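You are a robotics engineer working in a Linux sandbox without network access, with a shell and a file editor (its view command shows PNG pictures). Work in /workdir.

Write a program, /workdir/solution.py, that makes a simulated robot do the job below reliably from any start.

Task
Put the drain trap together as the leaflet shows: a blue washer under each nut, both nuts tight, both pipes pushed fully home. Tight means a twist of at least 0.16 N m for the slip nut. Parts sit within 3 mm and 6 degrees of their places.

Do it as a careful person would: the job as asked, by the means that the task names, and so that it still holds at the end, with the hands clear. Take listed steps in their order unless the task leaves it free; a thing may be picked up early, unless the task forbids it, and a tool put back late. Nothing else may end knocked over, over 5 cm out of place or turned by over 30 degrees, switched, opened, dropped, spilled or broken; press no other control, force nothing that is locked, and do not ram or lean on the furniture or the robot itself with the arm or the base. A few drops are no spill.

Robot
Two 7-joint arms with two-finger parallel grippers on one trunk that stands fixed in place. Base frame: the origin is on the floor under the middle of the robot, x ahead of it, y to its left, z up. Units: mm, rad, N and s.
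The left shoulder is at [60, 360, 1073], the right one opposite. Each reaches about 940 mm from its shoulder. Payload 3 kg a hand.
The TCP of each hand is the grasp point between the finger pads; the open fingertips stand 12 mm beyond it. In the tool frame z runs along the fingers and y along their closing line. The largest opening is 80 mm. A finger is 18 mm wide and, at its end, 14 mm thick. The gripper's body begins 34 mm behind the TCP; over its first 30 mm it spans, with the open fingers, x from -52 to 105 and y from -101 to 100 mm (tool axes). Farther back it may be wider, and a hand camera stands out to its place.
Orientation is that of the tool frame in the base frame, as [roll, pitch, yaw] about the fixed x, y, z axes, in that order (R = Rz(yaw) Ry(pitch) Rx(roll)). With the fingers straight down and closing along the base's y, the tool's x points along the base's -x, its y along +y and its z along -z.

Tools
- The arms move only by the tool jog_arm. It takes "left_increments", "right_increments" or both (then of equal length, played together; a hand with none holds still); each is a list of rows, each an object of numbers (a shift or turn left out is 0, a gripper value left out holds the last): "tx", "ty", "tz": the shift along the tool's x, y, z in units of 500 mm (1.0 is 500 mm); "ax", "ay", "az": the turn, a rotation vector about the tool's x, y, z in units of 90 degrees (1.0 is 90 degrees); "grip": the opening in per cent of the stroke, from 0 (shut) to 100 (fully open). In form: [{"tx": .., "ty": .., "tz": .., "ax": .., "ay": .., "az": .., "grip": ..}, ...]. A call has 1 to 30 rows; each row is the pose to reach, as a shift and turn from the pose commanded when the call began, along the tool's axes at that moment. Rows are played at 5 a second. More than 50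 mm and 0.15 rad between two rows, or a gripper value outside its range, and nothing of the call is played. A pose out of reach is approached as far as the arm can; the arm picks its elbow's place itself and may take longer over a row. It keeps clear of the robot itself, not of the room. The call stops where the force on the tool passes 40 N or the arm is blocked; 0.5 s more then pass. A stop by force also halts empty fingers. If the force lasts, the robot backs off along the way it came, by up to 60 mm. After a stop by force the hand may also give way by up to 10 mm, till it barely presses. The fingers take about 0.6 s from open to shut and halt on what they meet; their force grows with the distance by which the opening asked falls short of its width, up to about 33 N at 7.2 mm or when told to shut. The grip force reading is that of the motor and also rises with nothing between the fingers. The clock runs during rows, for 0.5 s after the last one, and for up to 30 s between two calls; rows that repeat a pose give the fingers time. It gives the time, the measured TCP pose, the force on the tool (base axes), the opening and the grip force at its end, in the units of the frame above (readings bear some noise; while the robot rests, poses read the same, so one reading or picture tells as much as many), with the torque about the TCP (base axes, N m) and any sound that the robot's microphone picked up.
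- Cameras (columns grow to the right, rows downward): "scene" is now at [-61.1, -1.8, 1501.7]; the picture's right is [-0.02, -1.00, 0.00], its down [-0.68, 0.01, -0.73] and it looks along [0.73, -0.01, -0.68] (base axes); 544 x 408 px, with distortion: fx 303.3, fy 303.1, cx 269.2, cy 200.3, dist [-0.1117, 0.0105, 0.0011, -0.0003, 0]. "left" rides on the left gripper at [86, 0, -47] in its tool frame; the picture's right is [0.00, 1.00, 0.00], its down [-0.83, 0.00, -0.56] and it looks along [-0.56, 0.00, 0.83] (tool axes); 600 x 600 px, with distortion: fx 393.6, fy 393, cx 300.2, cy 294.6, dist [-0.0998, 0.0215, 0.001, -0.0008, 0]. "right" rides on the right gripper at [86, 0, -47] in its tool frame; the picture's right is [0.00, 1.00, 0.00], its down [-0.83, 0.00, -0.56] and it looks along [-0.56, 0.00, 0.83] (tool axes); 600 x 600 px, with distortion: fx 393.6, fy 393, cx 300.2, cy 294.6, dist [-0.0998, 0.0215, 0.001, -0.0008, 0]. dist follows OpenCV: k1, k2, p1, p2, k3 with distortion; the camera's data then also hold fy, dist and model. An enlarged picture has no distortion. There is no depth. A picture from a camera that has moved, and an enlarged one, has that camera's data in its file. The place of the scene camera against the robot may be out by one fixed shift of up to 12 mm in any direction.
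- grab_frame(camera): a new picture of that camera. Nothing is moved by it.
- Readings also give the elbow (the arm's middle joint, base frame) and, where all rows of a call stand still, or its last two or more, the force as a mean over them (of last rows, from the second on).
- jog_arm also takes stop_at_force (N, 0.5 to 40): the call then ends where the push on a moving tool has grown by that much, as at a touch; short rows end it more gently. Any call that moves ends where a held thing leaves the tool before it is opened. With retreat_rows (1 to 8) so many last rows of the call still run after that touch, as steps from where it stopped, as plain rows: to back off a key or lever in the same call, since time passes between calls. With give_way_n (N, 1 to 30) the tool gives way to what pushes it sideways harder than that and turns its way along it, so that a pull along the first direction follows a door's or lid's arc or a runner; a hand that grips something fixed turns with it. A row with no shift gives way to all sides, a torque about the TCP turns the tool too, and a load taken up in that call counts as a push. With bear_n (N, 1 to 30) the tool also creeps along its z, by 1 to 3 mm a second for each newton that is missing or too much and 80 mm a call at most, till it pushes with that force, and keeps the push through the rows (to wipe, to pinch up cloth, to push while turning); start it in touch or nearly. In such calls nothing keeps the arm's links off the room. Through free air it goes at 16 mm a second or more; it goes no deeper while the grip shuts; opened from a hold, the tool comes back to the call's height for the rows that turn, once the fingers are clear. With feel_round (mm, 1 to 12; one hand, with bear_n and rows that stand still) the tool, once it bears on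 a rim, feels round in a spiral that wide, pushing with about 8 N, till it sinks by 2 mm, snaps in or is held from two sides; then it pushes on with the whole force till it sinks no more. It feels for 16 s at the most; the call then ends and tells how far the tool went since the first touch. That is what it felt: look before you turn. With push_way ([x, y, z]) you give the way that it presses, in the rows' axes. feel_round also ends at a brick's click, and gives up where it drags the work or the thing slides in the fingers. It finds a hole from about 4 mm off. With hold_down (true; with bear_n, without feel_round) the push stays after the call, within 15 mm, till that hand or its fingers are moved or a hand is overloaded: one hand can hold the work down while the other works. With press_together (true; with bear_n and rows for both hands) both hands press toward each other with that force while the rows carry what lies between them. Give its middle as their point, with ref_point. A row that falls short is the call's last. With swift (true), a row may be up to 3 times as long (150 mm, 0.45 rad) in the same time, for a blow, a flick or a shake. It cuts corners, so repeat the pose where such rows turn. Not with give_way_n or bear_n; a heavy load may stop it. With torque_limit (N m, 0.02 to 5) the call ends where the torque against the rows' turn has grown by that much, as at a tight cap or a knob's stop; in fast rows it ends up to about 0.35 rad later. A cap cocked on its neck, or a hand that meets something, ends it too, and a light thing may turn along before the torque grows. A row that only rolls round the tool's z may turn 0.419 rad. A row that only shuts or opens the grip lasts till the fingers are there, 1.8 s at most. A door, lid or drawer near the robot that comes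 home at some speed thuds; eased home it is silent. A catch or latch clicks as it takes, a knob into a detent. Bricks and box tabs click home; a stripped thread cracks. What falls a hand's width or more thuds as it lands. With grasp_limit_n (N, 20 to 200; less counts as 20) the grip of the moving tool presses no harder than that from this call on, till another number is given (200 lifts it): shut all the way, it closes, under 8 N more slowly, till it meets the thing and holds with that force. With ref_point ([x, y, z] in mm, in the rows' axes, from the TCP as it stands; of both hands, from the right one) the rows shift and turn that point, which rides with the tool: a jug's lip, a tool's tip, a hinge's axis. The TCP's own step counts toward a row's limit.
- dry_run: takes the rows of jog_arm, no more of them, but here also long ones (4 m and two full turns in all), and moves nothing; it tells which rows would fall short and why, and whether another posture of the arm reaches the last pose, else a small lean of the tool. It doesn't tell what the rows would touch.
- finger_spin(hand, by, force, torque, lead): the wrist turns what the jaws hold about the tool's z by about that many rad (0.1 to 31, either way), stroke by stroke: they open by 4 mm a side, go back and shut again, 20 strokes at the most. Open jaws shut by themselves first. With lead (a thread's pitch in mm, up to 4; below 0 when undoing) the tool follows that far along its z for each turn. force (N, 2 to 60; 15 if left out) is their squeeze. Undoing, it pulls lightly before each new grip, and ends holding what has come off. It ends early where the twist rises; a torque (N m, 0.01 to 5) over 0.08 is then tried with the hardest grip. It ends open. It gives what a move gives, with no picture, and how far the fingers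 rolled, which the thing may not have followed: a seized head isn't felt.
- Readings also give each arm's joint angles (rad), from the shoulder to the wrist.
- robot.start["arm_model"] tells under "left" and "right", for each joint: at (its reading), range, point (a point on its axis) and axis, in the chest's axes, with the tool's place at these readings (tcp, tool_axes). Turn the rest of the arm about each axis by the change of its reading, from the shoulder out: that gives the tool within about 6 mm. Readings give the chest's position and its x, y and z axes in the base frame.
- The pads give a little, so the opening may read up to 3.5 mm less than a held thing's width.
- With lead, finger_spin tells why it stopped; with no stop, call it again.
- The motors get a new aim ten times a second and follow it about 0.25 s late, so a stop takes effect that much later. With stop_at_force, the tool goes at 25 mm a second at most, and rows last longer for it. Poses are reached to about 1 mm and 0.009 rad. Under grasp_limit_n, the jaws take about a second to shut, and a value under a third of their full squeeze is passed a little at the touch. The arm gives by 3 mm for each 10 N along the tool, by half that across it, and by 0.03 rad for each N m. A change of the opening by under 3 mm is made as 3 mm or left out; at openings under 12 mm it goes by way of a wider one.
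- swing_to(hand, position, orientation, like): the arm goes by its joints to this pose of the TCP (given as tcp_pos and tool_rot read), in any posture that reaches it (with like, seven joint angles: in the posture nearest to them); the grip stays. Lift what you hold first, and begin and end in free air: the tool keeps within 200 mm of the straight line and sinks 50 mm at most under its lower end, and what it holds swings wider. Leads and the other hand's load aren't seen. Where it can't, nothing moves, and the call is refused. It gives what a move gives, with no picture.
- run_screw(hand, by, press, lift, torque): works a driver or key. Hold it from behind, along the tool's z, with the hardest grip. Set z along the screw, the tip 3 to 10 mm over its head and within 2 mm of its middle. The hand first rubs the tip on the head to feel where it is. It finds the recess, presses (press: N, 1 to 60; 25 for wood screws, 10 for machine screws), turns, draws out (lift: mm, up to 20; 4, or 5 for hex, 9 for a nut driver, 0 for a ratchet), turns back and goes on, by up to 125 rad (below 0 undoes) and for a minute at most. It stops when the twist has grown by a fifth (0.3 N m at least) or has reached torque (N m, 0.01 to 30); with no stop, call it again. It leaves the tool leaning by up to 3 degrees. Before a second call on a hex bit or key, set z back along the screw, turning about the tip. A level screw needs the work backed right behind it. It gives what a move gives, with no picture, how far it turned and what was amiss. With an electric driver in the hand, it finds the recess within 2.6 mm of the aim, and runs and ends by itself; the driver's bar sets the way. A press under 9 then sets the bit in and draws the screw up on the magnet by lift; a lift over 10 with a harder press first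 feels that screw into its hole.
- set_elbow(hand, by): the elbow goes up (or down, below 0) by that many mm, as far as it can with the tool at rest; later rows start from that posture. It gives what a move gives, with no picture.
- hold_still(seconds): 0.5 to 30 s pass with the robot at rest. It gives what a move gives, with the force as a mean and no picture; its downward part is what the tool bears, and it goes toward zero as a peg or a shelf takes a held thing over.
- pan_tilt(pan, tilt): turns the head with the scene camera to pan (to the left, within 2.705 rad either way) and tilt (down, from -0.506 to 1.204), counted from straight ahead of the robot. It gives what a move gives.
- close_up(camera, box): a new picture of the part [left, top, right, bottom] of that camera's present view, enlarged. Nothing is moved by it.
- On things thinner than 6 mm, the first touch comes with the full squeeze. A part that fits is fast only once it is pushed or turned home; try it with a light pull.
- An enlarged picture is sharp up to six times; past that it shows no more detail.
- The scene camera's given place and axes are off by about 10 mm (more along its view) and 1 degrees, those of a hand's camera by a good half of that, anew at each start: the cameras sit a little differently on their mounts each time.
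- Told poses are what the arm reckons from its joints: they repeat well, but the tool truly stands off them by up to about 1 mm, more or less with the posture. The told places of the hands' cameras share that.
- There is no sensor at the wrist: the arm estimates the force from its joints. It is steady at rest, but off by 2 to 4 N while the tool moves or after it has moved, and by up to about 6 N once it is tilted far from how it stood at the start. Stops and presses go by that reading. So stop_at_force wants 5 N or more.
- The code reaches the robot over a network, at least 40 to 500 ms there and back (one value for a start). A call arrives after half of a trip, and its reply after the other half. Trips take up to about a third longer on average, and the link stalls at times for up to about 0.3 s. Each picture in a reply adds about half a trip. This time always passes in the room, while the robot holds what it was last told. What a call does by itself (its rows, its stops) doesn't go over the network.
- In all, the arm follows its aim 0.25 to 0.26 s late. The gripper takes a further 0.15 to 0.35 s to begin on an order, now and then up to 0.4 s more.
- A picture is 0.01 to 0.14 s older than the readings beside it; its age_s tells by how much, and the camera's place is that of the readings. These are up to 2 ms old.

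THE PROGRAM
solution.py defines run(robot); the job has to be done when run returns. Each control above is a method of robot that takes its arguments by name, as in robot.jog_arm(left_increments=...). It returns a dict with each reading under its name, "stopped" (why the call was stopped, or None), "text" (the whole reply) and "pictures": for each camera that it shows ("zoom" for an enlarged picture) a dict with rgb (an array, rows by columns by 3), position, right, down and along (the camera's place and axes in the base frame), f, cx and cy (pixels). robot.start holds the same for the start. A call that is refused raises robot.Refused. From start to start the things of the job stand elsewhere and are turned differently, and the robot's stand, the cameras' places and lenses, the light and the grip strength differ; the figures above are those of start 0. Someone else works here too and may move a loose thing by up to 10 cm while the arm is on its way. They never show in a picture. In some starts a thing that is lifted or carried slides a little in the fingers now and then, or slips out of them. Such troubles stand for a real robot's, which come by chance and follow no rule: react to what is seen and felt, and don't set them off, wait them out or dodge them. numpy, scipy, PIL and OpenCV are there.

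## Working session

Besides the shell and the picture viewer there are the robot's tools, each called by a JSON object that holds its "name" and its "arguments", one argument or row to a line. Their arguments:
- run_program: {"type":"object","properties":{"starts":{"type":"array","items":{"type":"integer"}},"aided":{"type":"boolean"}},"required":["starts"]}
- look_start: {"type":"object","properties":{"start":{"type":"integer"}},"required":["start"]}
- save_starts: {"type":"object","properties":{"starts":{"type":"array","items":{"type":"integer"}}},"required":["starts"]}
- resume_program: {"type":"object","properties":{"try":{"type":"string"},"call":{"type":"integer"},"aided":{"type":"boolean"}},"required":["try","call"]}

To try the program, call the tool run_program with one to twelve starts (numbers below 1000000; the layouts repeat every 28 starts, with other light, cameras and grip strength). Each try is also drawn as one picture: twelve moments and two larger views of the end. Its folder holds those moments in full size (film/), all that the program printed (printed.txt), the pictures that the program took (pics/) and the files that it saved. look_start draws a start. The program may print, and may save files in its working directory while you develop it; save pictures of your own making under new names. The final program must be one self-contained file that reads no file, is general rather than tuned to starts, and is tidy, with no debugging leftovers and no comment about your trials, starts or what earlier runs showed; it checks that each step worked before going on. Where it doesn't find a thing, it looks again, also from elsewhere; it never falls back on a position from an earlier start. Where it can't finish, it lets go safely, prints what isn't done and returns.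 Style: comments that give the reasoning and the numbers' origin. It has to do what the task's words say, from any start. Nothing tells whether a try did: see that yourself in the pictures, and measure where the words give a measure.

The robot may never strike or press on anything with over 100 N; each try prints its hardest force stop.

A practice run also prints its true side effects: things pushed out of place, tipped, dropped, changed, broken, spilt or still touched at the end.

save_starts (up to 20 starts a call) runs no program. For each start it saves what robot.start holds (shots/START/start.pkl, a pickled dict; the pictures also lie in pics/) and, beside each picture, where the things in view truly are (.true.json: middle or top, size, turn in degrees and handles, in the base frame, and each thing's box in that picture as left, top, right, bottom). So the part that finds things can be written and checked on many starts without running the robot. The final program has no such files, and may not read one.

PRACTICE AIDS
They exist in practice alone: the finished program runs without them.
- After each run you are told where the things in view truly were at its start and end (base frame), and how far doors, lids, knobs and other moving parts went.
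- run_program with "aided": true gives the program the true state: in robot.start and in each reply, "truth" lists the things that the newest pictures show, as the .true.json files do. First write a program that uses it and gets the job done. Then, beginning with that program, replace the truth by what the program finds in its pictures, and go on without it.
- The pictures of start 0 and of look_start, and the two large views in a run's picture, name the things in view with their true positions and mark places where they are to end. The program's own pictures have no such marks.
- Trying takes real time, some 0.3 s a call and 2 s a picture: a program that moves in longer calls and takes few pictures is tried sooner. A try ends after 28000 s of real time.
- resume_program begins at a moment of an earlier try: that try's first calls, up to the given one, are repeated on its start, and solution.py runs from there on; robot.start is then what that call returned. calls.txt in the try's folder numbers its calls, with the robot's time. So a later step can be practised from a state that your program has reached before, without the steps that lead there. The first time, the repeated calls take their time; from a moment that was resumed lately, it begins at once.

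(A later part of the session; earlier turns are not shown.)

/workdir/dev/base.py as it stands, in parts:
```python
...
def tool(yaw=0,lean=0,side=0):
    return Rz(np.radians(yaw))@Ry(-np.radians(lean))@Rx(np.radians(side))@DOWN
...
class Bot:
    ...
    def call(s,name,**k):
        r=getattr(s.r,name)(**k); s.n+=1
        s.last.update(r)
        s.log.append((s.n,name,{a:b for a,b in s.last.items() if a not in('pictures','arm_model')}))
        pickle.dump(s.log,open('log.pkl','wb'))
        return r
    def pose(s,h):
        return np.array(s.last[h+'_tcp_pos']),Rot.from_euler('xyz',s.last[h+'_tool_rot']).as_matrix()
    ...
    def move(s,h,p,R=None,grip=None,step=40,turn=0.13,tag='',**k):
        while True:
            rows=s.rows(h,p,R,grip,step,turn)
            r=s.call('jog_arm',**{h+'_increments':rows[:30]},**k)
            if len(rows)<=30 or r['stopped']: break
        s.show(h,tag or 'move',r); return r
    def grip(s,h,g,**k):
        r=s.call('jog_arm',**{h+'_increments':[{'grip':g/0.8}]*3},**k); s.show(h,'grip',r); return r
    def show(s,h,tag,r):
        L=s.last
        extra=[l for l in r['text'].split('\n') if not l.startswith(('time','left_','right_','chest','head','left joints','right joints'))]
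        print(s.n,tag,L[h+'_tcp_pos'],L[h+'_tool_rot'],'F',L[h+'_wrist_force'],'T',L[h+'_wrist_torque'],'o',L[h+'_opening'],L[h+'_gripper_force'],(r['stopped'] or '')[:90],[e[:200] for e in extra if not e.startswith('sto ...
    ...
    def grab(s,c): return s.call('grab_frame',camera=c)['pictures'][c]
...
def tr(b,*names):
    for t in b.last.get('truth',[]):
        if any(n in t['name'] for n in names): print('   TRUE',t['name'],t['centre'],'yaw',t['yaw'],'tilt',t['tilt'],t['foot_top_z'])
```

View /workdir/pics/m.png

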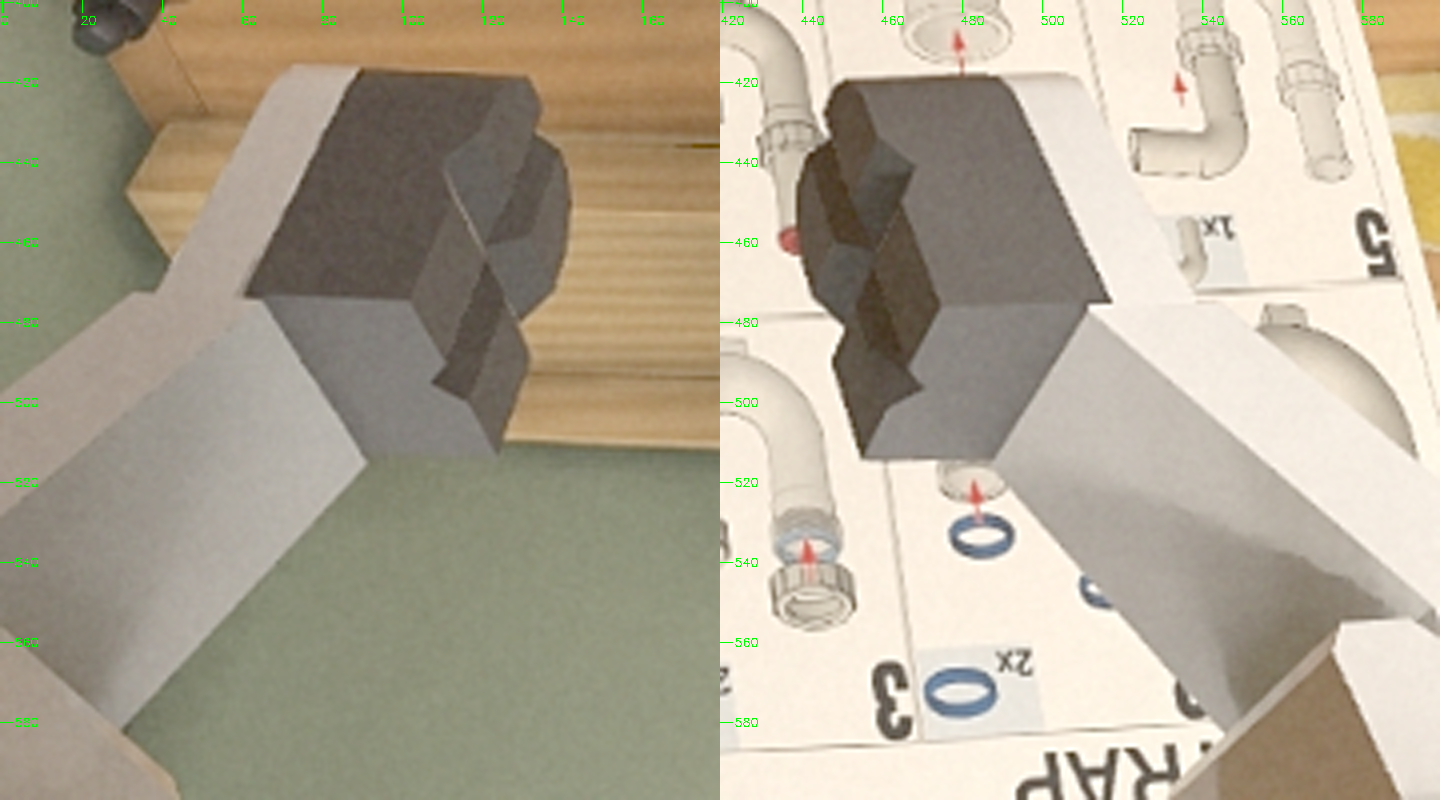

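```bash
cd /workdir/dev; cat > e4.py <<'E'
def run(robot):
    b=Bot(robot); y0=115; h='left'
    C=np.array([793,160,911.])
    b.move(h,C+[0,0,50]); b.move(h,C+[0,0,50],tool(30,15),grip=74); b.move(h,C,tool(30,15))
    def turn(deg,step=0.14,**k):
        p,R=b.pose(h); ax=R.T@[0,0,-1.]; a=np.radians(deg); n=int(np.ceil(abs(a)/step))
        rows=[dict(zip(['ax','ay','az'],map(float,ax*a*i/n/(np.pi/2)))) for i in range(1,n+1)]
        r=b.call('jog_arm',left_increments=rows,**k); b.show(h,'turn',r); return r
    for i in range(2):
        b.grip(h,0); turn(120,torque_limit=0.25); tr(b,'nut','bend'); b.grip(h,74); turn(-120)
    b.grab(h)
    b.grip(h,0); turn(40,torque_limit=0.25)
    for i in range(16):
        turn(5)
        T=[]
        for j in range(3):
            r=b.call('hold_still',seconds=0.5); T.append(r['left_wrist_torque'][2])
        print('    Tz',T,[ (t['name'][:6],t['yaw'],t['centre'][2]) for t in b.last['truth'] if t['name'] in('slip nut','trap bend') and t['centre'][2]>800])
    print(r['text'])
    b.grip(h,74); tr(b,'nut','bend')
E
cat base.py e4.py > ../solution.py
```

```text
(no output)
```

{"name": "resume_program", "arguments": {
  "try": "runs/006_start4",
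  "call": 36,
  "aided": true
}}

```text
start 4: the program ran to its end; ended at 181 s after 79 calls; force stops 0; side effects: none; picture: runs/008_start4/film.png
truly, at the start (base frame, mm): slip washer middle [668.0, 225.0, 770.0], turned -90.0 degrees; slip washer middle [668.0, 5.0, 770.0], turned -90.0 degrees; flanged tailpiece middle [779.0, 346.0, 812.0], turned 169.0 degrees; outlet elbow middle [813.0, -85.0, 815.0], turned -90.0 degrees; flange washer middle [602.0, 62.0, 764.0], turned 162.0 degrees; slip nut middle [631.0, 297.0, 768.0], turned 105.0 degrees; slip nut middle [735.0, -14.0, 768.0], turned -89.0 degrees
truly, at the end (base frame, mm): slip washer middle [793.0, 160.0, 907.0], turned -90.0 degrees; slip washer middle [668.0, 5.0, 770.0], turned -90.0 degrees; flanged tailpiece middle [779.0, 346.0, 812.0], turned 169.0 degrees; outlet elbow middle [813.0, -85.0, 815.0], turned -90.0 degrees; flange washer middle [602.0, 62.0, 764.0], turned 162.0 degrees; slip nut middle [793.0, 160.0, 907.0], turned 103.0 degrees; slip nut middle [735.0, -14.0, 768.0], turned -89.0 degrees; trap bend middle [793.0, 115.0, 832.0], turned -90.0 degrees; trap board middle [743.0, 115.0, 789.0], turned -90.0 degrees; drain trap leaflet middle [1059.0, -36.0, 873.0], turned -94.0 degrees
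0)]
51 turn [792.8, 160.0, 960.4] [-3.06, 0.115, -0.696] F [-0.9, -0.6, -0.6] T [0.02, -0.1, 0.0] o 0.0 20.9  
    Tz [-0.01, -0.02, -0.02] [('slip n', 103.0, 907.0), ('trap b', -90.0, 832.0)]
55 turn [792.6, 159.0, 960.9] [-3.059, 0.114, -0.789] F [-1.8, 0.0, 0.6] T [-0.1, -0.15, -0.09] o 0.0 20.5  
    Tz [-0.06, -0.04, -0.04] [('slip n', 103.0, 907.0), ('trap b', -90.0, 832.0)]
59 turn [793.1, 160.1, 960.7] [-3.06, 0.115, -0.875] F [-0.8, -1.0, 0.5] T [0.0, -0.05, -0.02] o 0.0 20.6  
    Tz [-0.04, -0.05, -0.02] [('slip n', 103.0, 907.0), ('trap b', -90.0, 832.0)]
63 turn [792.6, 159.6, 960.8] [-3.061, 0.115, -0.958] F [-1.1, -0.8, -0.6] T [0.04, -0.12, -0.04] o 0.0 21.7  
    Tz [-0.02, -0.02, -0.03] [('slip n', 103.0, 907.0), ('trap b', -90.0, 832.0)]
67 turn [793.0, 159.7, 960.9] [-3.061, 0.115, -1.046] F [-0.4, -0.8, -0.3] T [-0.12, 0.05, -0.06] o 0.0 20.5  
    Tz [-0.04, -0.05, -0.02] [('slip n', 103.0, 907.0), ('trap b', -90.0, 832.0)]
71 turn [793.0, 159.8, 960.7] [-3.061, 0.117, -1.133] F [0.1, -1.7, -0.2] T [0.03, -0.09, 0.0] o 0.0 20.9  
    Tz [0.0, -0.03, -0.02] [('slip n', 103.0, 907.0), ('trap b', -90.0, 832.0)]
75 turn [792.5, 160.1, 961.1] [-3.06, 0.117, -1.215] F [-0.9, -1.6, -0.9] T [0.14, -0.15, -0.15] o 0.0 21.0  
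    Tz [-0.11, -0.12, -0.12] [('slip n', 103.0, 907.0), ('trap b', -90.0, 832.0)]
time: 179.4
left_tcp_pos: [792.4, 160.0, 961.1]
left_tool_rot: [-3.062, 0.117, -1.215]
left_wrist_force: [-0.8, -1.8, -0.6]
left_mean force: [-0.92, -1.89, -0.55]
left_wrist_torque: [0.17, -0.14, -0.12]
left_opening: 0.0
left_gripper_force: 21.4
left_joint angles: [-0.335, 1.395, 1.564, 1.065, -1.539, 1.716, -3.641]
left_elbow: [381.1, 385.0, 1128.0]
right_tcp_pos: [479.5, -299.6, 1099.5]
right_tool_rot: [-3.141, 0.0, -3.141]
right_wrist_force: [-1.2, -0.1, -0.2]
right_mean force: [-1.17, -0.15, -0.19]
right_wrist_torque: [-0.02, -0.28, 0.19]
right_opening: 79.9
right_gripper_force: 0.0
right_joint angles: [0.325, -0.405, -0.166, 2.412, -0.072, 1.129, 0.202]
right_elbow: [17.1, -388.9, 1396.2]
chest position: [-0.0, -0.2, 1073.0]
chest axes: [[1.0, 0.0, 0.0], [0.0, 1.0, 0.0], [0.0, 0.0, 1.0]]
head pan, tilt: [0.152, 0.731]
79 grip [792.4, 160.0, 961.1] [-3.062, 0.117, -1.215] F [-1.0, -1.9, -0.6] T [0.19, -0.16, -0.14] o 74.2 0.0  
   TRUE slip nut [793.0, 160.0, 907.0] yaw 103.0 tilt 0 [897.0, 917.0]
   TRUE slip nut [735.0, -14.0, 768.0] yaw -89.0 tilt 0 [758.0, 777.0]
   TRUE trap bend [793.0, 115.0, 832.0] yaw -90.0 tilt 0 [758.0, 906.0]
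```

```bash
cd /workdir; grep -v -E "735.0, -14" runs/008_start4/printed.txt | cut -c1-200 | head -52
```

```text
1 move [793.3, 160.2, 960.8] [3.123, -0.003, -0.045] F [-0.9, -0.2, -0.9] T [-0.09, -0.13, -0.15] o 73.6 0.0  
2 move [793.7, 159.6, 961.1] [-3.051, 0.112, -1.224] F [-0.4, -1.4, 0.2] T [0.11, 0.05, -0.02] o 73.6 0.1  ['left hand out of reach, approached as far as the arm can: row 10 (row 10: joint 7 at its en
3 move [792.5, 160.1, 961.1] [-3.051, 0.112, -1.224] F [-0.6, -1.3, 0.6] T [0.14, -0.04, 0.02] o 73.6 0.0  ['left hand out of reach, approached as far as the arm can: row 1 (row 1: joint 7 at its end 
4 grip [792.5, 160.1, 961.1] [-3.051, 0.112, -1.224] F [-0.8, -1.4, 0.8] T [0.15, -0.06, 0.02] o 0.0 21.1  
5 turn [792.6, 160.1, 961.1] [-3.051, 0.112, -1.224] F [-0.6, -1.3, 0.8] T [0.16, -0.04, 0.03] o 0.0 21.2  ['left hand out of reach, approached as far as the arm can: row 1 (row 1: joint 7 at its end 
   TRUE slip nut [793.0, 160.0, 907.0] yaw 103.0 tilt 0 [897.0, 917.0]
   TRUE trap bend [793.0, 115.0, 832.0] yaw -90.0 tilt 0 [758.0, 906.0]
6 grip [792.5, 160.1, 961.1] [-3.051, 0.112, -1.224] F [-0.5, -1.5, 0.6] T [0.16, -0.01, 0.03] o 74.3 0.0  
7 turn [792.2, 159.8, 960.9] [-3.051, 0.108, 0.878] F [-1.2, -0.6, -0.9] T [-0.04, -0.17, -0.01] o 74.3 0.0  
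8 grip [792.4, 160.0, 961.0] [-3.051, 0.11, 0.876] F [-1.0, -0.6, -1.6] T [-0.06, -0.14, 0.03] o 0.0 23.3  
9 turn [792.3, 160.3, 961.0] [-3.053, 0.115, -1.225] F [-0.5, -0.7, -0.8] T [0.09, 0.01, -0.01] o 0.0 22.7  
   TRUE slip nut [793.0, 160.0, 907.0] yaw 103.0 tilt 0 [897.0, 917.0]
   TRUE trap bend [793.0, 115.0, 832.0] yaw -90.0 tilt 0 [758.0, 906.0]
10 grip [793.4, 159.5, 961.4] [-3.053, 0.114, -1.223] F [-1.7, -0.7, -1.2] T [0.05, -0.16, -0.06] o 74.3 0.1  
11 turn [793.2, 159.8, 961.0] [-3.054, 0.11, 0.876] F [-1.6, -0.7, -0.1] T [0.14, -0.15, -0.03] o 74.3 0.2  
13 grip [793.2, 159.8, 960.9] [-3.056, 0.11, 0.873] F [-1.3, -0.9, 0.2] T [0.1, -0.16, -0.03] o 0.0 20.8  
14 turn [793.0, 160.3, 961.1] [-3.061, 0.117, 0.174] F [-0.9, -0.4, -0.4] T [-0.01, -0.13, -0.03] o 0.0 21.1  
15 turn [793.1, 159.6, 961.4] [-3.063, 0.117, 0.087] F [-0.9, -0.5, -0.5] T [-0.01, -0.14, -0.09] o 0.0 20.1  
    Tz [-0.08, -0.09, -0.09] [('slip n', 103.0, 907.0), ('trap b', -90.0, 832.0)]
19 turn [792.9, 159.6, 961.5] [-3.063, 0.117, 0.003] F [-1.4, -1.1, -0.1] T [0.12, -0.13, -0.15] o 0.0 21.2  
    Tz [-0.09, -0.1, -0.11] [('slip n', 103.0, 907.0), ('trap b', -90.0, 832.0)]
23 turn [792.8, 159.4, 960.9] [-3.063, 0.117, -0.092] F [-0.6, -1.0, -0.8] T [0.09, 0.02, -0.03] o 0.0 21.0  
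    Tz [-0.02, -0.03, -0.04] [('slip n', 103.0, 907.0), ('trap b', -90.0, 832.0)]
27 turn [793.2, 159.6, 960.5] [-3.063, 0.117, -0.181] F [-0.4, -1.3, -0.2] T [0.02, 0.14, -0.09] o 0.0 20.8  
    Tz [-0.07, -0.07, -0.08] [('slip n', 103.0, 907.0), ('trap b', -90.0, 832.0)]
31 turn [793.1, 160.1, 960.5] [-3.063, 0.117, -0.264] F [-0.4, -1.0, 0.6] T [0.0, 0.02, -0.02] o 0.0 20.3  
    Tz [-0.05, -0.06, -0.01] [('slip n', 103.0, 907.0), ('trap b', -90.0, 832.0)]
35 turn [793.1, 159.9, 961.3] [-3.063, 0.117, -0.351] F [-0.6, -0.4, -0.7] T [-0.04, -0.05, -0.17] o 0.0 21.4  
    Tz [-0.18, -0.2, -0.2] [('slip n', 103.0, 907.0), ('trap b', -90.0, 832.0)]
39 turn [792.9, 159.4, 961.1] [-3.063, 0.117, -0.436] F [-1.1, -0.9, 0.4] T [0.05, -0.13, -0.12] o 0.0 21.3  
    Tz [-0.11, -0.11, -0.12] [('slip n', 103.0, 907.0), ('trap b', -90.0, 832.0)]
43 turn [792.6, 160.2, 960.8] [-3.063, 0.119, -0.52] F [-1.6, -1.2, 0.2] T [0.08, -0.13, -0.06] o 0.0 20.9  
    Tz [-0.08, -0.08, -0.05] [('slip n', 103.0, 907.0), ('trap b', -90.0, 832.0)]
47 turn [793.0, 159.8, 960.8] [-3.06, 0.113, -0.613] F [-0.3, -0.6, -0.2] T [-0.01, 0.02, -0.01] o 0.0 20.7  
    Tz [-0.01, -0.03, -0.01] [('slip n', 103.0, 907.0), ('trap b', -90.0, 832.0)]
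51 turn [792.8, 160.0, 960.4] [-3.06, 0.115, -0.696] F [-0.9, -0.6, -0.6] T [0.02, -0.1, 0.0] o 0.0 20.9  
    Tz [-0.01, -0.02, -0.02] [('slip n', 103.0, 907.0), ('trap b', -90.0, 832.0)]
55 turn [792.6, 159.0, 960.9] [-3.059, 0.114, -0.789] F [-1.8, 0.0, 0.6] T [-0.1, -0.15, -0.09] o 0.0 20.5  
    Tz [-0.06, -0.04, -0.04] [('slip n', 103.0, 907.0), ('trap b', -90.0, 832.0)]
59 turn [793.1, 160.1, 960.7] [-3.06, 0.115, -0.875] F [-0.8, -1.0, 0.5] T [0.0, -0.05, -0.02] o 0.0 20.6  
    Tz [-0.04, -0.05, -0.02] [('slip n', 103.0, 907.0), ('trap b', -90.0, 832.0)]
63 turn [792.6, 159.6, 960.8] [-3.061, 0.115, -0.958] F [-1.1, -0.8, -0.6] T [0.04, -0.12, -0.04] o 0.0 21.7  
    Tz [-0.02, -0.02, -0.03] [('slip n', 103.0, 907.0), ('trap b', -90.0, 832.0)]
67 turn [793.0, 159.7, 960.9] [-3.061, 0.115, -1.046] F [-0.4, -0.8, -0.3] T [-0.12, 0.05, -0.06] o 0.0 20.5  
    Tz [-0.04, -0.05, -0.02] [('slip n', 103.0, 907.0), ('trap b', -90.0, 832.0)]
71 turn [793.0, 159.8, 960.7] [-3.061, 0.117, -1.133] F [0.1, -1.7, -0.2] T [0.03, -0.09, 0.0] o 0.0 20.9  
    Tz [0.0, -0.03, -0.02] [('slip n', 103.0, 907.0), ('trap b', -90.0, 832.0)]
75 turn [792.5, 160.1, 961.1] [-3.06, 0.117, -1.215] F [-0.9, -1.6, -0.9] T [0.14, -0.15, -0.15] o 0.0 21.0  
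    Tz [-0.11, -0.12, -0.12] [('slip n', 103.0, 907.0), ('trap b', -90.0, 832.0)]
time: 179.4
left_tcp_pos: [792.4, 160.0, 961.1]
left_tool_rot: [-3.062, 0.117, -1.215]
```

```bash
cd /workdir/dev; cat >> base.py <<'E'
import builtins
def print(*a):
    with open('log.txt','a') as f: builtins.print(*a,file=f)
E
sed -i 's/b.move(h,C+\[0,0,50\]); /b.move(h,C+[0,0,50]); b.move(h,C+[0,0,50],tool(-90,0)); /' e4.py
python3 - <<'E'
s=open('e4.py').read()
a=s.index('        T=[]'); b=s.index("    print(r['text'])")
s=s[:a]+"        print('    ',[ (t['name'][:6],t['yaw'],t['centre'][2]) for t in b.last['truth'] if t['name'] in('slip nut','trap bend') and t['centre'][2]>800])\n"+s[b:].replace("    print(r['text'])\n","")
s=s.replace('range(16)','range(14)').replace('turn(5)','turn(7)')
open('e4.py','w').write(s)
E
cat base.py e4.py > ../solution.py
```

```text
(no output)
```

{"name": "resume_program", "arguments": {
  "try": "runs/006_start4",
  "call": 36,
  "aided": true
}}

```text
start 4: the program ran to its end; ended at 134 s after 30 calls; force stops 0; side effects: none; picture: runs/009_start4/film.png
truly, at the start (base frame, mm): slip washer middle [668.0, 225.0, 770.0], turned -90.0 degrees; slip washer middle [668.0, 5.0, 770.0], turned -90.0 degrees; flanged tailpiece middle [779.0, 346.0, 812.0], turned 169.0 degrees; outlet elbow middle [813.0, -85.0, 815.0], turned -90.0 degrees; flange washer middle [602.0, 62.0, 764.0], turned 162.0 degrees; slip nut middle [631.0, 297.0, 768.0], turned 105.0 degrees; slip nut middle [735.0, -14.0, 768.0], turned -89.0 degrees
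truly, at the end (base frame, mm): slip washer middle [793.0, 160.0, 907.0], turned -91.0 degrees; slip washer middle [668.0, 5.0, 770.0], turned -90.0 degrees; flanged tailpiece middle [779.0, 346.0, 812.0], turned 170.0 degrees; outlet elbow middle [813.0, -85.0, 815.0], turned -90.0 degrees; flange washer middle [602.0, 62.0, 764.0], turned 162.0 degrees; slip nut middle [793.0, 160.0, 905.0], turned 105.0 degrees; slip nut middle [735.0, -14.0, 768.0], turned -89.0 degrees; trap bend middle [793.0, 115.0, 832.0], turned -90.0 degrees; trap board middle [743.0, 115.0, 789.0], turned -90.0 degrees; drain trap leaflet middle [1059.0, -36.0, 873.0], turned -94.0 degrees; dish towel middle [1111.0, 417.0, 763.0], its own corners [[980.0, 471.0, 744.0], [1070.0, 432.0, 741.0], [1244.0, 388.0, 742.0], [1108.0, 322.0, 742.0]], 22% lying open
```

```bash
cd /workdir; grep -v -E "735.0, -14" runs/009_start4/log.txt | cut -c1-220 | head -60
```

```text
1 move [793.8, 159.6, 961.1] [3.122, -0.004, -0.045] F [-1.1, -0.2, -1.3] T [-0.06, -0.12, -0.2] o 73.6 0.1  
2 move [792.1, 160.3, 959.9] [3.142, -0.002, 1.573] F [-0.6, -0.7, 0.5] T [0.07, -0.01, -0.02] o 73.6 0.0  
3 move [793.0, 159.5, 962.0] [-3.141, 0.263, -2.616] F [-2.2, -0.9, -0.4] T [0.11, -0.28, 0.0] o 73.6 0.0  
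4 move [793.0, 160.7, 911.4] [-3.142, 0.263, -2.618] F [-0.7, -0.5, 0.0] T [0.07, -0.13, 0.01] o 73.6 0.1  
5 grip [792.7, 160.5, 910.8] [-3.141, 0.264, -2.62] F [-0.9, -0.5, -0.6] T [0.06, -0.14, 0.12] o 58.9 29.9  
6 turn [793.4, 159.3, 910.1] [-3.14, 0.264, 1.568] F [1.0, -3.9, 0.2] T [-0.17, -0.12, -0.03] o 58.9 30.5  
   TRUE slip nut [794.0, 161.0, 906.0] yaw -17.0 tilt 1 [896.0, 917.0]
   TRUE trap bend [793.0, 115.0, 832.0] yaw -90.0 tilt 1 [757.0, 907.0]
7 grip [793.4, 160.6, 911.1] [-3.136, 0.26, 1.574] F [-1.2, -1.7, -0.1] T [0.03, 0.01, -0.03] o 73.8 0.2  
8 turn [793.2, 160.7, 910.0] [-3.138, 0.26, -2.618] F [-1.1, -0.4, -1.3] T [0.01, -0.11, -0.05] o 73.8 0.1  
9 grip [792.9, 160.1, 911.0] [-3.133, 0.26, -2.614] F [-0.8, -1.1, -1.0] T [0.17, 0.02, -0.09] o 58.9 30.0  
10 turn [793.3, 159.2, 910.7] [-3.135, 0.262, 1.57] F [0.9, -5.2, -0.3] T [0.02, -0.04, -0.01] o 58.9 30.2  
   TRUE slip nut [793.0, 162.0, 906.0] yaw -138.0 tilt 1 [896.0, 917.0]
   TRUE trap bend [793.0, 116.0, 833.0] yaw -90.0 tilt 1 [758.0, 908.0]
11 grip [793.1, 161.0, 910.6] [-3.135, 0.262, 1.57] F [-0.8, -1.7, 0.2] T [0.07, -0.01, 0.02] o 74.0 0.0  
12 turn [792.8, 161.0, 910.2] [3.14, 0.26, -2.614] F [-0.4, -0.9, 0.1] T [0.07, -0.12, 0.01] o 74.0 0.0  
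14 grip [792.9, 160.8, 910.5] [3.14, 0.262, -2.618] F [-0.9, -1.0, -0.3] T [0.1, -0.13, -0.07] o 58.1 30.1  
15 turn [793.6, 160.1, 910.4] [3.14, 0.265, 2.965] F [-0.8, -1.4, -1.1] T [0.07, -0.35, -0.03] o 58.1 29.5  
16 turn [793.6, 160.0, 910.4] [3.14, 0.267, 2.846] F [0.4, -2.0, -0.7] T [0.07, -0.14, -0.01] o 58.1 30.1  
     [('slip n', 175.0, 905.0), ('trap b', -90.0, 832.0)]
17 turn [793.2, 159.9, 910.4] [3.138, 0.271, 2.719] F [1.7, -2.5, -1.2] T [0.01, -0.31, -0.11] o 58.1 30.1  
     [('slip n', 168.0, 905.0), ('trap b', -90.0, 832.0)]
18 turn [793.2, 159.9, 910.4] [3.138, 0.272, 2.595] F [1.8, -4.9, -1.6] T [0.06, -0.33, 0.01] o 58.1 29.9  
     [('slip n', 161.0, 905.0), ('trap b', -90.0, 832.0)]
19 turn [793.9, 159.8, 910.2] [3.141, 0.267, 2.477] F [-0.4, -4.9, -1.2] T [0.12, -0.36, 0.04] o 58.1 29.9  
     [('slip n', 154.0, 905.0), ('trap b', -90.0, 832.0)]
20 turn [793.7, 159.7, 910.4] [3.14, 0.269, 2.356] F [0.5, -3.5, -1.1] T [-0.07, -0.29, -0.06] o 58.1 29.9  
     [('slip n', 147.0, 905.0), ('trap b', -90.0, 833.0)]
21 turn [793.5, 159.6, 910.4] [3.14, 0.271, 2.231] F [-0.4, -4.2, -0.7] T [0.09, -0.41, -0.02] o 58.1 30.0  
     [('slip n', 140.0, 905.0), ('trap b', -90.0, 833.0)]
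22 turn [793.8, 159.5, 910.2] [3.142, 0.27, 2.114] F [0.2, -4.0, -0.9] T [0.12, -0.33, -0.07] o 58.1 30.6  
     [('slip n', 133.0, 905.0), ('trap b', -89.0, 832.0)]
23 turn [793.9, 159.5, 910.1] [3.142, 0.272, 1.993] F [-1.3, -2.9, -0.8] T [-0.08, -0.46, 0.04] o 58.1 29.9  
     [('slip n', 126.0, 905.0), ('trap b', -90.0, 832.0)]
24 turn [793.6, 159.5, 910.2] [3.138, 0.274, 1.875] F [0.9, -4.9, -1.4] T [0.1, -0.31, 0.12] o 58.1 29.9  
     [('slip n', 120.0, 905.0), ('trap b', -90.0, 833.0)]
25 turn [794.0, 159.3, 910.3] [3.137, 0.274, 1.754] F [1.5, -4.1, -0.7] T [0.04, -0.4, 0.28] o 58.1 29.3  
     [('slip n', 113.0, 905.0), ('trap b', -91.0, 833.0)]
26 turn [794.0, 159.2, 910.3] [3.135, 0.274, 1.63] F [0.7, -3.1, -0.9] T [-0.32, -0.44, 0.21] o 58.1 30.1  
     [('slip n', 106.0, 905.0), ('trap b', -91.0, 833.0)]
27 turn [793.6, 160.6, 910.8] [-3.138, 0.272, 1.538] F [-0.7, -3.8, 0.3] T [0.03, -0.04, 1.02] o 58.7 30.1  
     [('slip n', 104.0, 905.0), ('trap b', -91.0, 833.0)]
28 turn [793.8, 160.9, 910.9] [-3.136, 0.27, 1.401] F [0.3, -0.5, -0.8] T [-0.15, -0.2, 0.58] o 59.0 29.3  
     [('slip n', 104.0, 905.0), ('trap b', -91.0, 832.0)]
29 turn [793.3, 159.0, 911.0] [-3.136, 0.272, 1.268] F [-0.4, -3.7, -0.8] T [-0.06, -0.14, 0.29] o 58.3 29.7  
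     [('slip n', 104.0, 905.0), ('trap b', -91.0, 832.0)]
30 grip [793.0, 160.8, 910.9] [-3.135, 0.274, 1.258] F [-0.4, -2.0, -1.0] T [0.1, 0.06, -0.14] o 74.2 0.0  
   TRUE slip nut [793.0, 160.0, 905.0] yaw 105.0 tilt 0 [895.0, 915.0]
   TRUE trap bend [793.0, 115.0, 832.0] yaw -90.0 tilt 0 [758.0, 906.0]
```

```bash
cd /workdir/dev; cat > fingerba.py <<'E'
import numpy as np, cv2, pickle
from scipy.optimize import least_squares
from scipy.spatial.transform import Rotation as Rot
np.set_printoptions(precision=2,suppress=True,linewidth=200)
a=np.arcsin(0.562)
RC=np.array([[0,1,0],[-np.cos(a),0,-np.sin(a)],[-np.sin(a),0,np.cos(a)]]).T; PC=np.array([85.75,0,-47.5])
def proj(q):
    x,y=q[...,0]/q[...,2],q[...,1]/q[...,2]; r=x*x+y*y; k=1-0.0998*r+0.0215*r*r; p1,p2=0.001,-0.0008
    return np.stack([393.6*(x*k+2*p1*x*y+p2*(r+2*x*x))+300.2,393*(y*k+p1*(r+2*y*y)+2*p2*x*y)+294.6],-1)
def cam(P,c): return proj((P-PC-c[:3])@(Rot.from_rotvec(c[3:]).as_matrix()@RC))
names='w dp dq zb zt wt w2 d2 do d3'.split()
s0=np.array([8.75,8.7,7.6,-7,12,6.5,10.2,18,14,20.])
def segs(s):
    w,dp,dq,zb,zt,wt,w2,d2,do,d3=s
    # (from,to,polarity) for y<0 finger seen in picture; polarity: +1 brighter to the left-hand normal
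    return [((w,dp,zb+1),(w,dp,zt-3),1),((w-1,dq,zb),(-w+1,dq,zb),-1),((-w,dq-.7,zb),(-w,.7,zb),-1),((wt,dp-1,zt),(wt,1,zt),1),
            ((-w+.7,0,zb),(-3,0,zb),-1),((-w,dq,zb),(-w2,d2,zb-17),0),((w,do,zb+1),(w,do,zt-3),0),((w,dq-.7,zb),(w,.7,zb),0),((w,dq,zb),(w+(w2-w)*.5,dq+(d2-dq)*.5,zb-8.5),0)]
NS=[14,12,7,8,4,20,10,5,8]
def pts(s):
    P=[];T=[];S=[]
    for sg in(-1,1):
        for (A,B,pol),n in zip(segs(s),NS):
            A=np.array([A[0],sg*(39.97+A[1]),A[2]]);B=np.array([B[0],sg*(39.97+B[1]),B[2]])
            for t in (np.arange(n)+.5)/n: P.append(A+(B-A)*t);T.append((B-A)/np.linalg.norm(B-A));S.append(-pol*sg)
    return np.array(P),np.array(T),np.array(S)
def nrm(P,T,c):
    uv=cam(P,c); d=cam(P+.1*T,c)-uv; d/=np.linalg.norm(d,axis=1,keepdims=True); return uv,np.c_[d[:,1],-d[:,0]]
def samp(im,uv): return cv2.remap(im,uv[...,0].astype('f4'),uv[...,1].astype('f4'),cv2.INTER_LINEAR,borderMode=cv2.BORDER_REPLICATE)
def snap(im,uv,n,S,reach):
    t=np.arange(-reach-.5,reach+.6,.5); pr=samp(im,uv[:,None]+t[None,:,None]*n[:,None]); d=pr[:,2:]-pr[:,:-2]; t=t[1:-1]
    r=np.where(S[:,None]==0,np.linalg.norm(d,axis=2)/1.73,S[:,None]*d.mean(2))
    i=np.argmax(r*np.exp(-.5*(t/reach)**2),1).clip(1,len(t)-2); k=np.arange(len(i)); A,B,C=r[k,i-1],r[k,i],r[k,i+1]
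    off=t[i]+.5*np.clip(.5*(A-C)/np.minimum(A-2*B+C,-1e-6),-1,1)
    ok=(B>3)&(uv>3).all(1)&(uv<596).all(1)
    return uv+off[:,None]*n,ok
ims=[];C=[]
P,T,S=pts(s0)
for st in range(28):
    d=pickle.load(open(f'../shots/{st}/start.pkl','rb'))
    for h in('left','right'):
        im=cv2.GaussianBlur(d['pictures'][h]['rgb'].astype('f4'),(0,0),.7); ims.append(im)
        L=np.log(cv2.GaussianBlur(im.mean(2),(0,0),1.5)+10)
        g=np.stack(np.meshgrid(np.arange(-9,9.1,.75),np.arange(-9,9.1,.75),np.arange(-24,24.1,1.5)),-1).reshape(-1,3)
        m=np.where(S!=0)[0][::2]; _,n=nrm(P,T,np.zeros(6))
        uv=proj(((P[m]-PC)@RC)[None]-g[:,None]); sc=np.clip((samp(L,uv+3*n[m])-samp(L,uv-3*n[m]))*S[m],-.4,.4).mean(1)
        C.append(np.r_[RC@g[sc.argmax()],0,0,0])
C=np.array(C); s=s0.copy()
from scipy.sparse import lil_matrix
for reach in(7,5,4,3,2,2):
    P,T,S=pts(s); obs=[]
    for im,c in zip(ims,C):
        uv,n=nrm(P,T,c); q,ok=snap(im,uv,n,S,reach); obs.append((q,n*ok[:,None]))
    def res(x):
        P=pts(x[:10])[0]; Cs=x[10:].reshape(-1,6)
        return np.concatenate([np.r_[((cam(P,c)-q)*n).sum(1)/.4,(c[:3]@RC)/[3,3,7],c[3:]/.007] for c,(q,n) in zip(Cs,obs)]+[(x[:10]-s0)/3])
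    x=np.r_[s,C.ravel()]; N=len(P)+6
    for it in range(6):
        r=res(x); J=np.zeros((len(r),len(x)))
        for j in range(10):
            y=x.copy(); y[j]+=1e-4; J[:,j]=(res(y)-r)/1e-4
        for j in range(6):
            y=x.copy(); y[10+j::6]+=1e-5; dd=(res(y)-r)/1e-5
            for i in range(len(C)): J[i*N:(i+1)*N,10+6*i+j]=dd[i*N:(i+1)*N]
        w=1/(1+(r/(reach/2))**2)
        for i in range(len(C)): w[(i+1)*N-6:(i+1)*N]=1
        x-=np.linalg.solve(J.T@(J*w[:,None]),J.T@(r*w))
    s=x[:10];C=x[10:].reshape(-1,6); print(reach,dict(zip(names,s.round(2).tolist())),np.median(abs(r))*.4)
print((C[:,:3]@RC).mean(0),(C[:,:3]@RC).std(0),abs(C[:,:3]@RC).max(0),np.degrees(C[:,3:]@RC).std(0)); print(C[8:10])
rr=r[:-10].reshape(len(C),N)[:,:-6]*.4; print(np.median(abs(rr),1))
i=0
for n in NS*2: print(np.median(rr[:,i:i+n]).round(2),np.median(abs(rr[:,i:i+n])).round(2),end=' | '); i+=n
pickle.dump((s,C),open('finger.pkl','wb'))
out=[]
for i in(6,11):
    im=cv2.resize((255*(ims[i][390:]/255)**.6).astype('u1')[...,::-1],None,fx=2.5,fy=2.5)
    for u in cam(pts(s)[0],C[i]): cv2.circle(im,(int((u[0]+.5)*2.5),int((u[1]-389.5)*2.5)),1,(0,255,0),-1)
    out.append(im)
cv2.imwrite('../pics/m.png',np.vstack(out))
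E
time python3 fingerba.py
```

```text
7 {'w': 9.24, 'dp': 10.31, 'dq': 9.13, 'zb': -7.36, 'zt': 13.66, 'wt': 2.66, 'w2': 10.29, 'd2': 18.22, 'do': 15.43, 'd3': 20.0} 0.4007744069819447
5 {'w': 9.47, 'dp': 10.76, 'dq': 9.69, 'zb': -7.37, 'zt': 11.04, 'wt': 5.89, 'w2': 10.11, 'd2': 18.63, 'do': 15.88, 'd3': 20.0} 0.30993757364358754
4 {'w': 9.55, 'dp': 10.85, 'dq': 9.82, 'zb': -7.45, 'zt': 10.37, 'wt': 6.77, 'w2': 10.03, 'd2': 18.76, 'do': 15.96, 'd3': 20.0} 0.24240294083396308
3 {'w': 9.59, 'dp': 10.86, 'dq': 9.84, 'zb': -7.41, 'zt': 10.33, 'wt': 6.86, 'w2': 9.95, 'd2': 18.78, 'do': 15.93, 'd3': 20.0} 0.176106922567308
2 {'w': 9.61, 'dp': 10.79, 'dq': 9.81, 'zb': -7.39, 'zt': 10.34, 'wt': 6.85, 'w2': 9.88, 'd2': 18.71, 'do': 15.83, 'd3': 20.0} 0.1255589134200253
2 {'w': 9.62, 'dp': 10.82, 'dq': 9.84, 'zb': -7.39, 'zt': 10.32, 'wt': 6.89, 'w2': 9.88, 'd2': 18.74, 'do': 15.87, 'd3': 20.0} 0.12070975184158901
[-0.75 -2.22 -8.01] [3.91 3.39 7.38] [ 9.23  9.09 26.35] [0.37 0.36 0.38]
[[-7.5  -0.83  4.45  0.   -0.01 -0.  ]
 [ 8.35  3.05 -9.28 -0.01  0.01  0.  ]]
[0.08 0.13 0.12 0.14 0.03 0.05 0.09 0.17 0.16 0.07 0.01 0.16 0.14 0.19 0.16 0.08 0.   0.11 0.   0.15 0.   0.18 0.04 0.15 0.   0.   0.1  0.14 0.04 0.14 0.12 0.11 0.07 0.15 0.18 0.27 0.11 0.12 0.14
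 0.13 0.03 0.16 0.03 0.15 0.11 0.05 0.15 0.   0.06 0.12 0.25 0.03 0.15 0.12 0.01 0.16]
0.0 0.11 | 0.03 0.11 | 0.0 0.14 | 0.0 0.14 | 0.0 0.0 | 0.0 0.06 | 0.0 0.11 | -0.04 0.11 | 0.0 0.25 | 0.03 0.11 | 0.01 0.13 | 0.59 1.65 | 0.0 0.12 | 0.0 0.0 | 0.0 0.01 | 0.04 0.37 | 0.0 0.0 | 0.0 0.55 | 
real	0m7.788s
user	0m10.918s
sys	0m0.598s
```

View /workdir/pics/m.png

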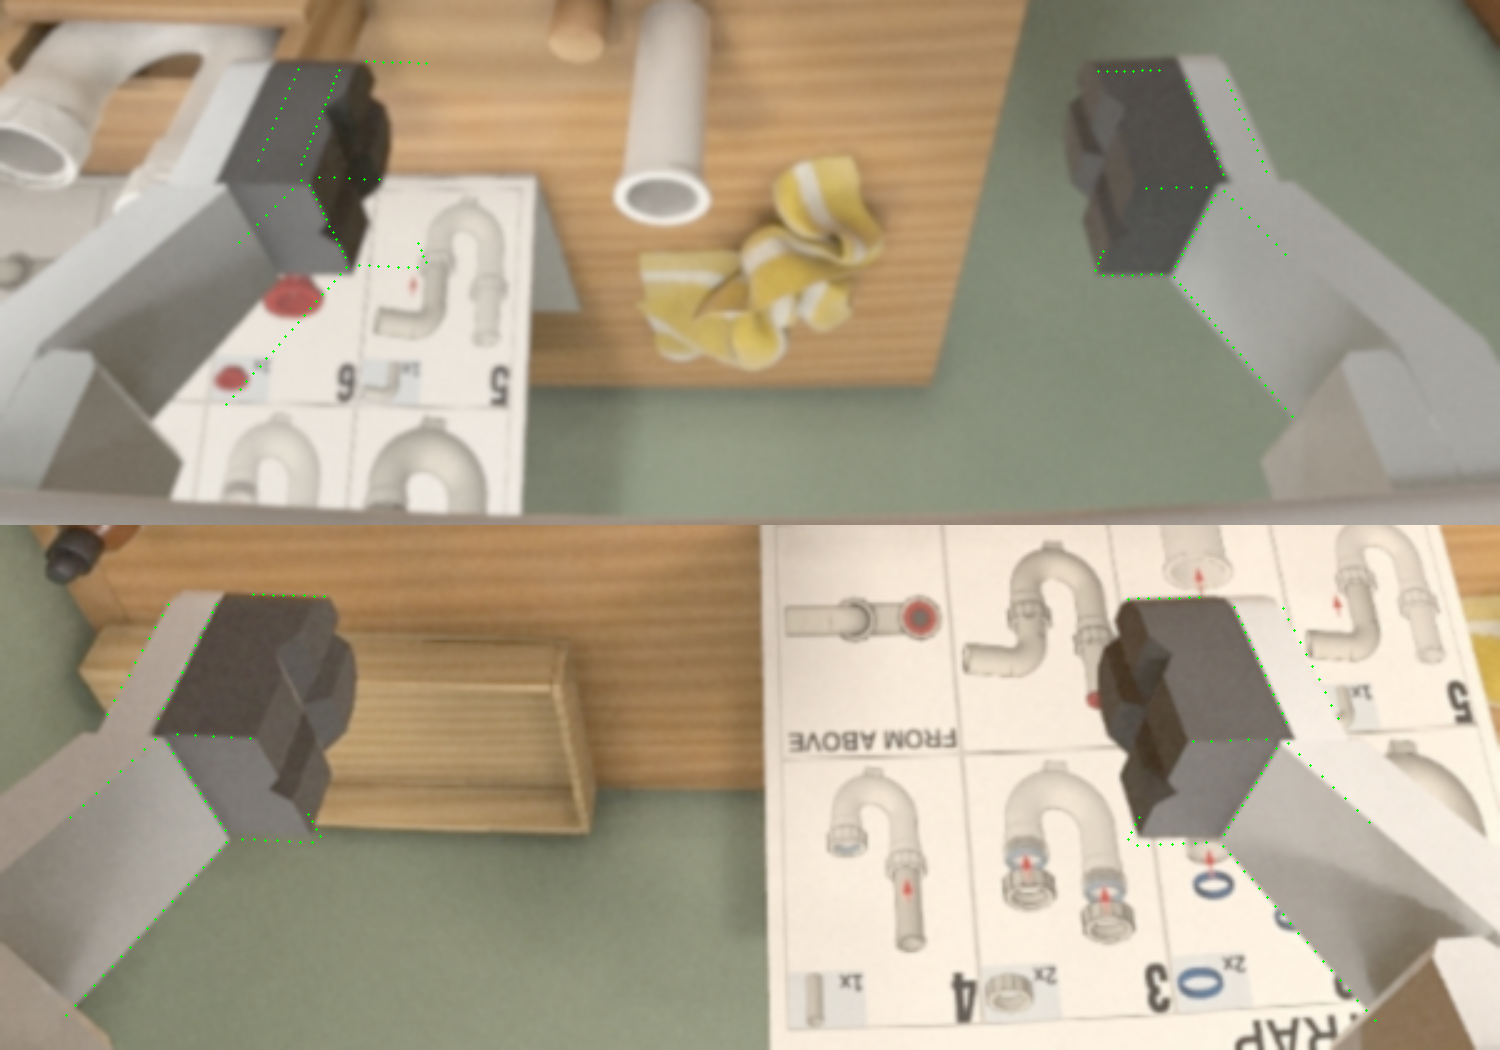

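```bash
cd /workdir/dev; python3 - <<'E'
s=open('fingerba.py').read()
s=s.replace("S.append(-pol*sg)","S.append(POL(A,B,sg)*abs(pol))")
s=s.replace("def pts(s):","""_pc={}
def POL(A,B,sg):
    u,v,m=cam(np.array([A,B,[4,sg*44,-3]]),np.zeros(6)); d=v-u
    return np.sign(np.array([d[1],-d[0]])@(u-m))
def pts(s):""")
s=s.replace("for t in (np.arange(n)+.5)/n: P.append(A+(B-A)*t);T.append((B-A)/np.linalg.norm(B-A));S.append(POL(A,B,sg)*abs(pol))","pl=POL(A,B,sg)*abs(pol)\n            for t in (np.arange(n)+.5)/n: P.append(A+(B-A)*t);T.append((B-A)/np.linalg.norm(B-A));S.append(pl)")
s=s.replace("ims=[];C=[]","""def seed(x):
    w,dp,dq,zb,zt,wt,w2,d2,do,d3=x[:10]
    Q=np.array([(w,dp,zb),(w,dq,zb),(-w,dq,zb),(-w,0,zb),(w,0,zb),(wt,dp,zt),(wt,0,zt),(w,do,zb),(-w2,d2,zb-17)])
    L=[(60.5,473.5),(65,474),(91,514),(124,513),(102,474),(90,416.5),(130,418.5),(38.5,472),(36,574)]
    R=[(517,475),(511,475),(488,514),(455,514),(474,475),(489,418),(449,419),(538,474),(541,576)]
    return np.r_[(cam((Q+[0,40,0])*[1,-1,1],x[10:])-L).ravel(),(cam(Q+[0,40,0],x[10:])-R).ravel(),x[10:13]/5,x[13:]/.007,(x[4]-12)*10,(w-wt-2)*2,(x[:10]-s0)/10]
o=least_squares(seed,np.r_[s0,np.zeros(6)]); print(o.x,o.fun); s0=o.x[:10]
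ims=[];C=[]""")
open('fingerba.py','w').write(s)
E
python3 fingerba.py
```

```text
[ 8.63  9.92  8.46 -4.43 12.    7.21  0.55 10.57 14.7  20.    0.85  2.68 -2.2   0.   -0.   -0.  ] [-1.25 -0.34  0.53 -0.54  0.02 -1.65  0.37  0.94  0.53  1.13  1.67  0.75 -0.48 -0.17  0.35  0.13 -1.38  0.35  0.67 -0.69  0.32 -0.4   0.08 -0.61 -0.55  0.84 -0.12  1.13 -0.56 -0.03  1.22 -0.07  0.32
 -0.66 -1.34 -0.14  0.17  0.54 -0.44  0.15 -0.04 -0.01  0.01 -1.14 -0.01  0.12  0.09  0.26  0.    0.07 -0.96 -0.74  0.07  0.  ]
7 {'w': 9.61, 'dp': 10.83, 'dq': 10.04, 'zb': -8.01, 'zt': 9.53, 'wt': 6.83, 'w2': 4.64, 'd2': 14.74, 'do': 15.89, 'd3': 20.0} 0.279464587485227
5 {'w': 9.3, 'dp': 9.44, 'dq': 8.56, 'zb': -6.45, 'zt': 10.82, 'wt': 6.43, 'w2': 8.07, 'd2': 16.09, 'do': 14.34, 'd3': 20.0} 0.22768206046950717
4 {'w': 9.44, 'dp': 10.31, 'dq': 9.36, 'zb': -6.55, 'zt': 10.99, 'wt': 6.67, 'w2': 9.73, 'd2': 18.09, 'do': 15.3, 'd3': 20.0} 0.21571336653223985
3 {'w': 9.51, 'dp': 10.51, 'dq': 9.54, 'zb': -6.42, 'zt': 11.17, 'wt': 6.79, 'w2': 9.91, 'd2': 18.45, 'do': 15.5, 'd3': 20.0} 0.17826705319556008
2 {'w': 9.54, 'dp': 10.39, 'dq': 9.45, 'zb': -6.29, 'zt': 11.25, 'wt': 6.83, 'w2': 9.84, 'd2': 18.34, 'do': 15.37, 'd3': 20.0} 0.14864250096585005
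2 {'w': 9.53, 'dp': 10.37, 'dq': 9.44, 'zb': -6.28, 'zt': 11.26, 'wt': 6.81, 'w2': 9.85, 'd2': 18.34, 'do': 15.35, 'd3': 20.0} 0.14543974903227228
[ 0.32 -0.88 -3.  ] [3.67 3.17 7.05] [ 8.77  9.15 16.67] [0.33 0.33 0.34]
[[-8.1  -0.74  5.99  0.   -0.01 -0.  ]
 [ 1.16 -1.13 -2.83  0.   -0.   -0.  ]]
[0.18 0.16 0.11 0.13 0.17 0.16 0.15 0.15 0.15 0.13 0.13 0.13 0.15 0.22 0.15 0.08 0.14 0.11 0.12 0.15 0.15 0.18 0.18 0.14 0.07 0.11 0.09 0.11 0.16 0.18 0.19 0.11 0.13 0.16 0.17 0.24 0.16 0.1  0.17
 0.12 0.13 0.15 0.12 0.15 0.13 0.08 0.18 0.14 0.13 0.1  0.16 0.15 0.15 0.12 0.18 0.2 ]
0.01 0.11 | 0.06 0.1 | -1.9 1.92 | 0.02 0.18 | 0.0 0.28 | 0.0 0.07 | 0.0 0.29 | -0.16 0.2 | -0.05 0.63 | 0.0 0.11 | -0.04 0.1 | 1.98 1.98 | 0.02 0.25 | 0.0 0.08 | 0.0 0.08 | 0.01 0.18 | 0.0 0.0 | 0.1 0.69 | 
```

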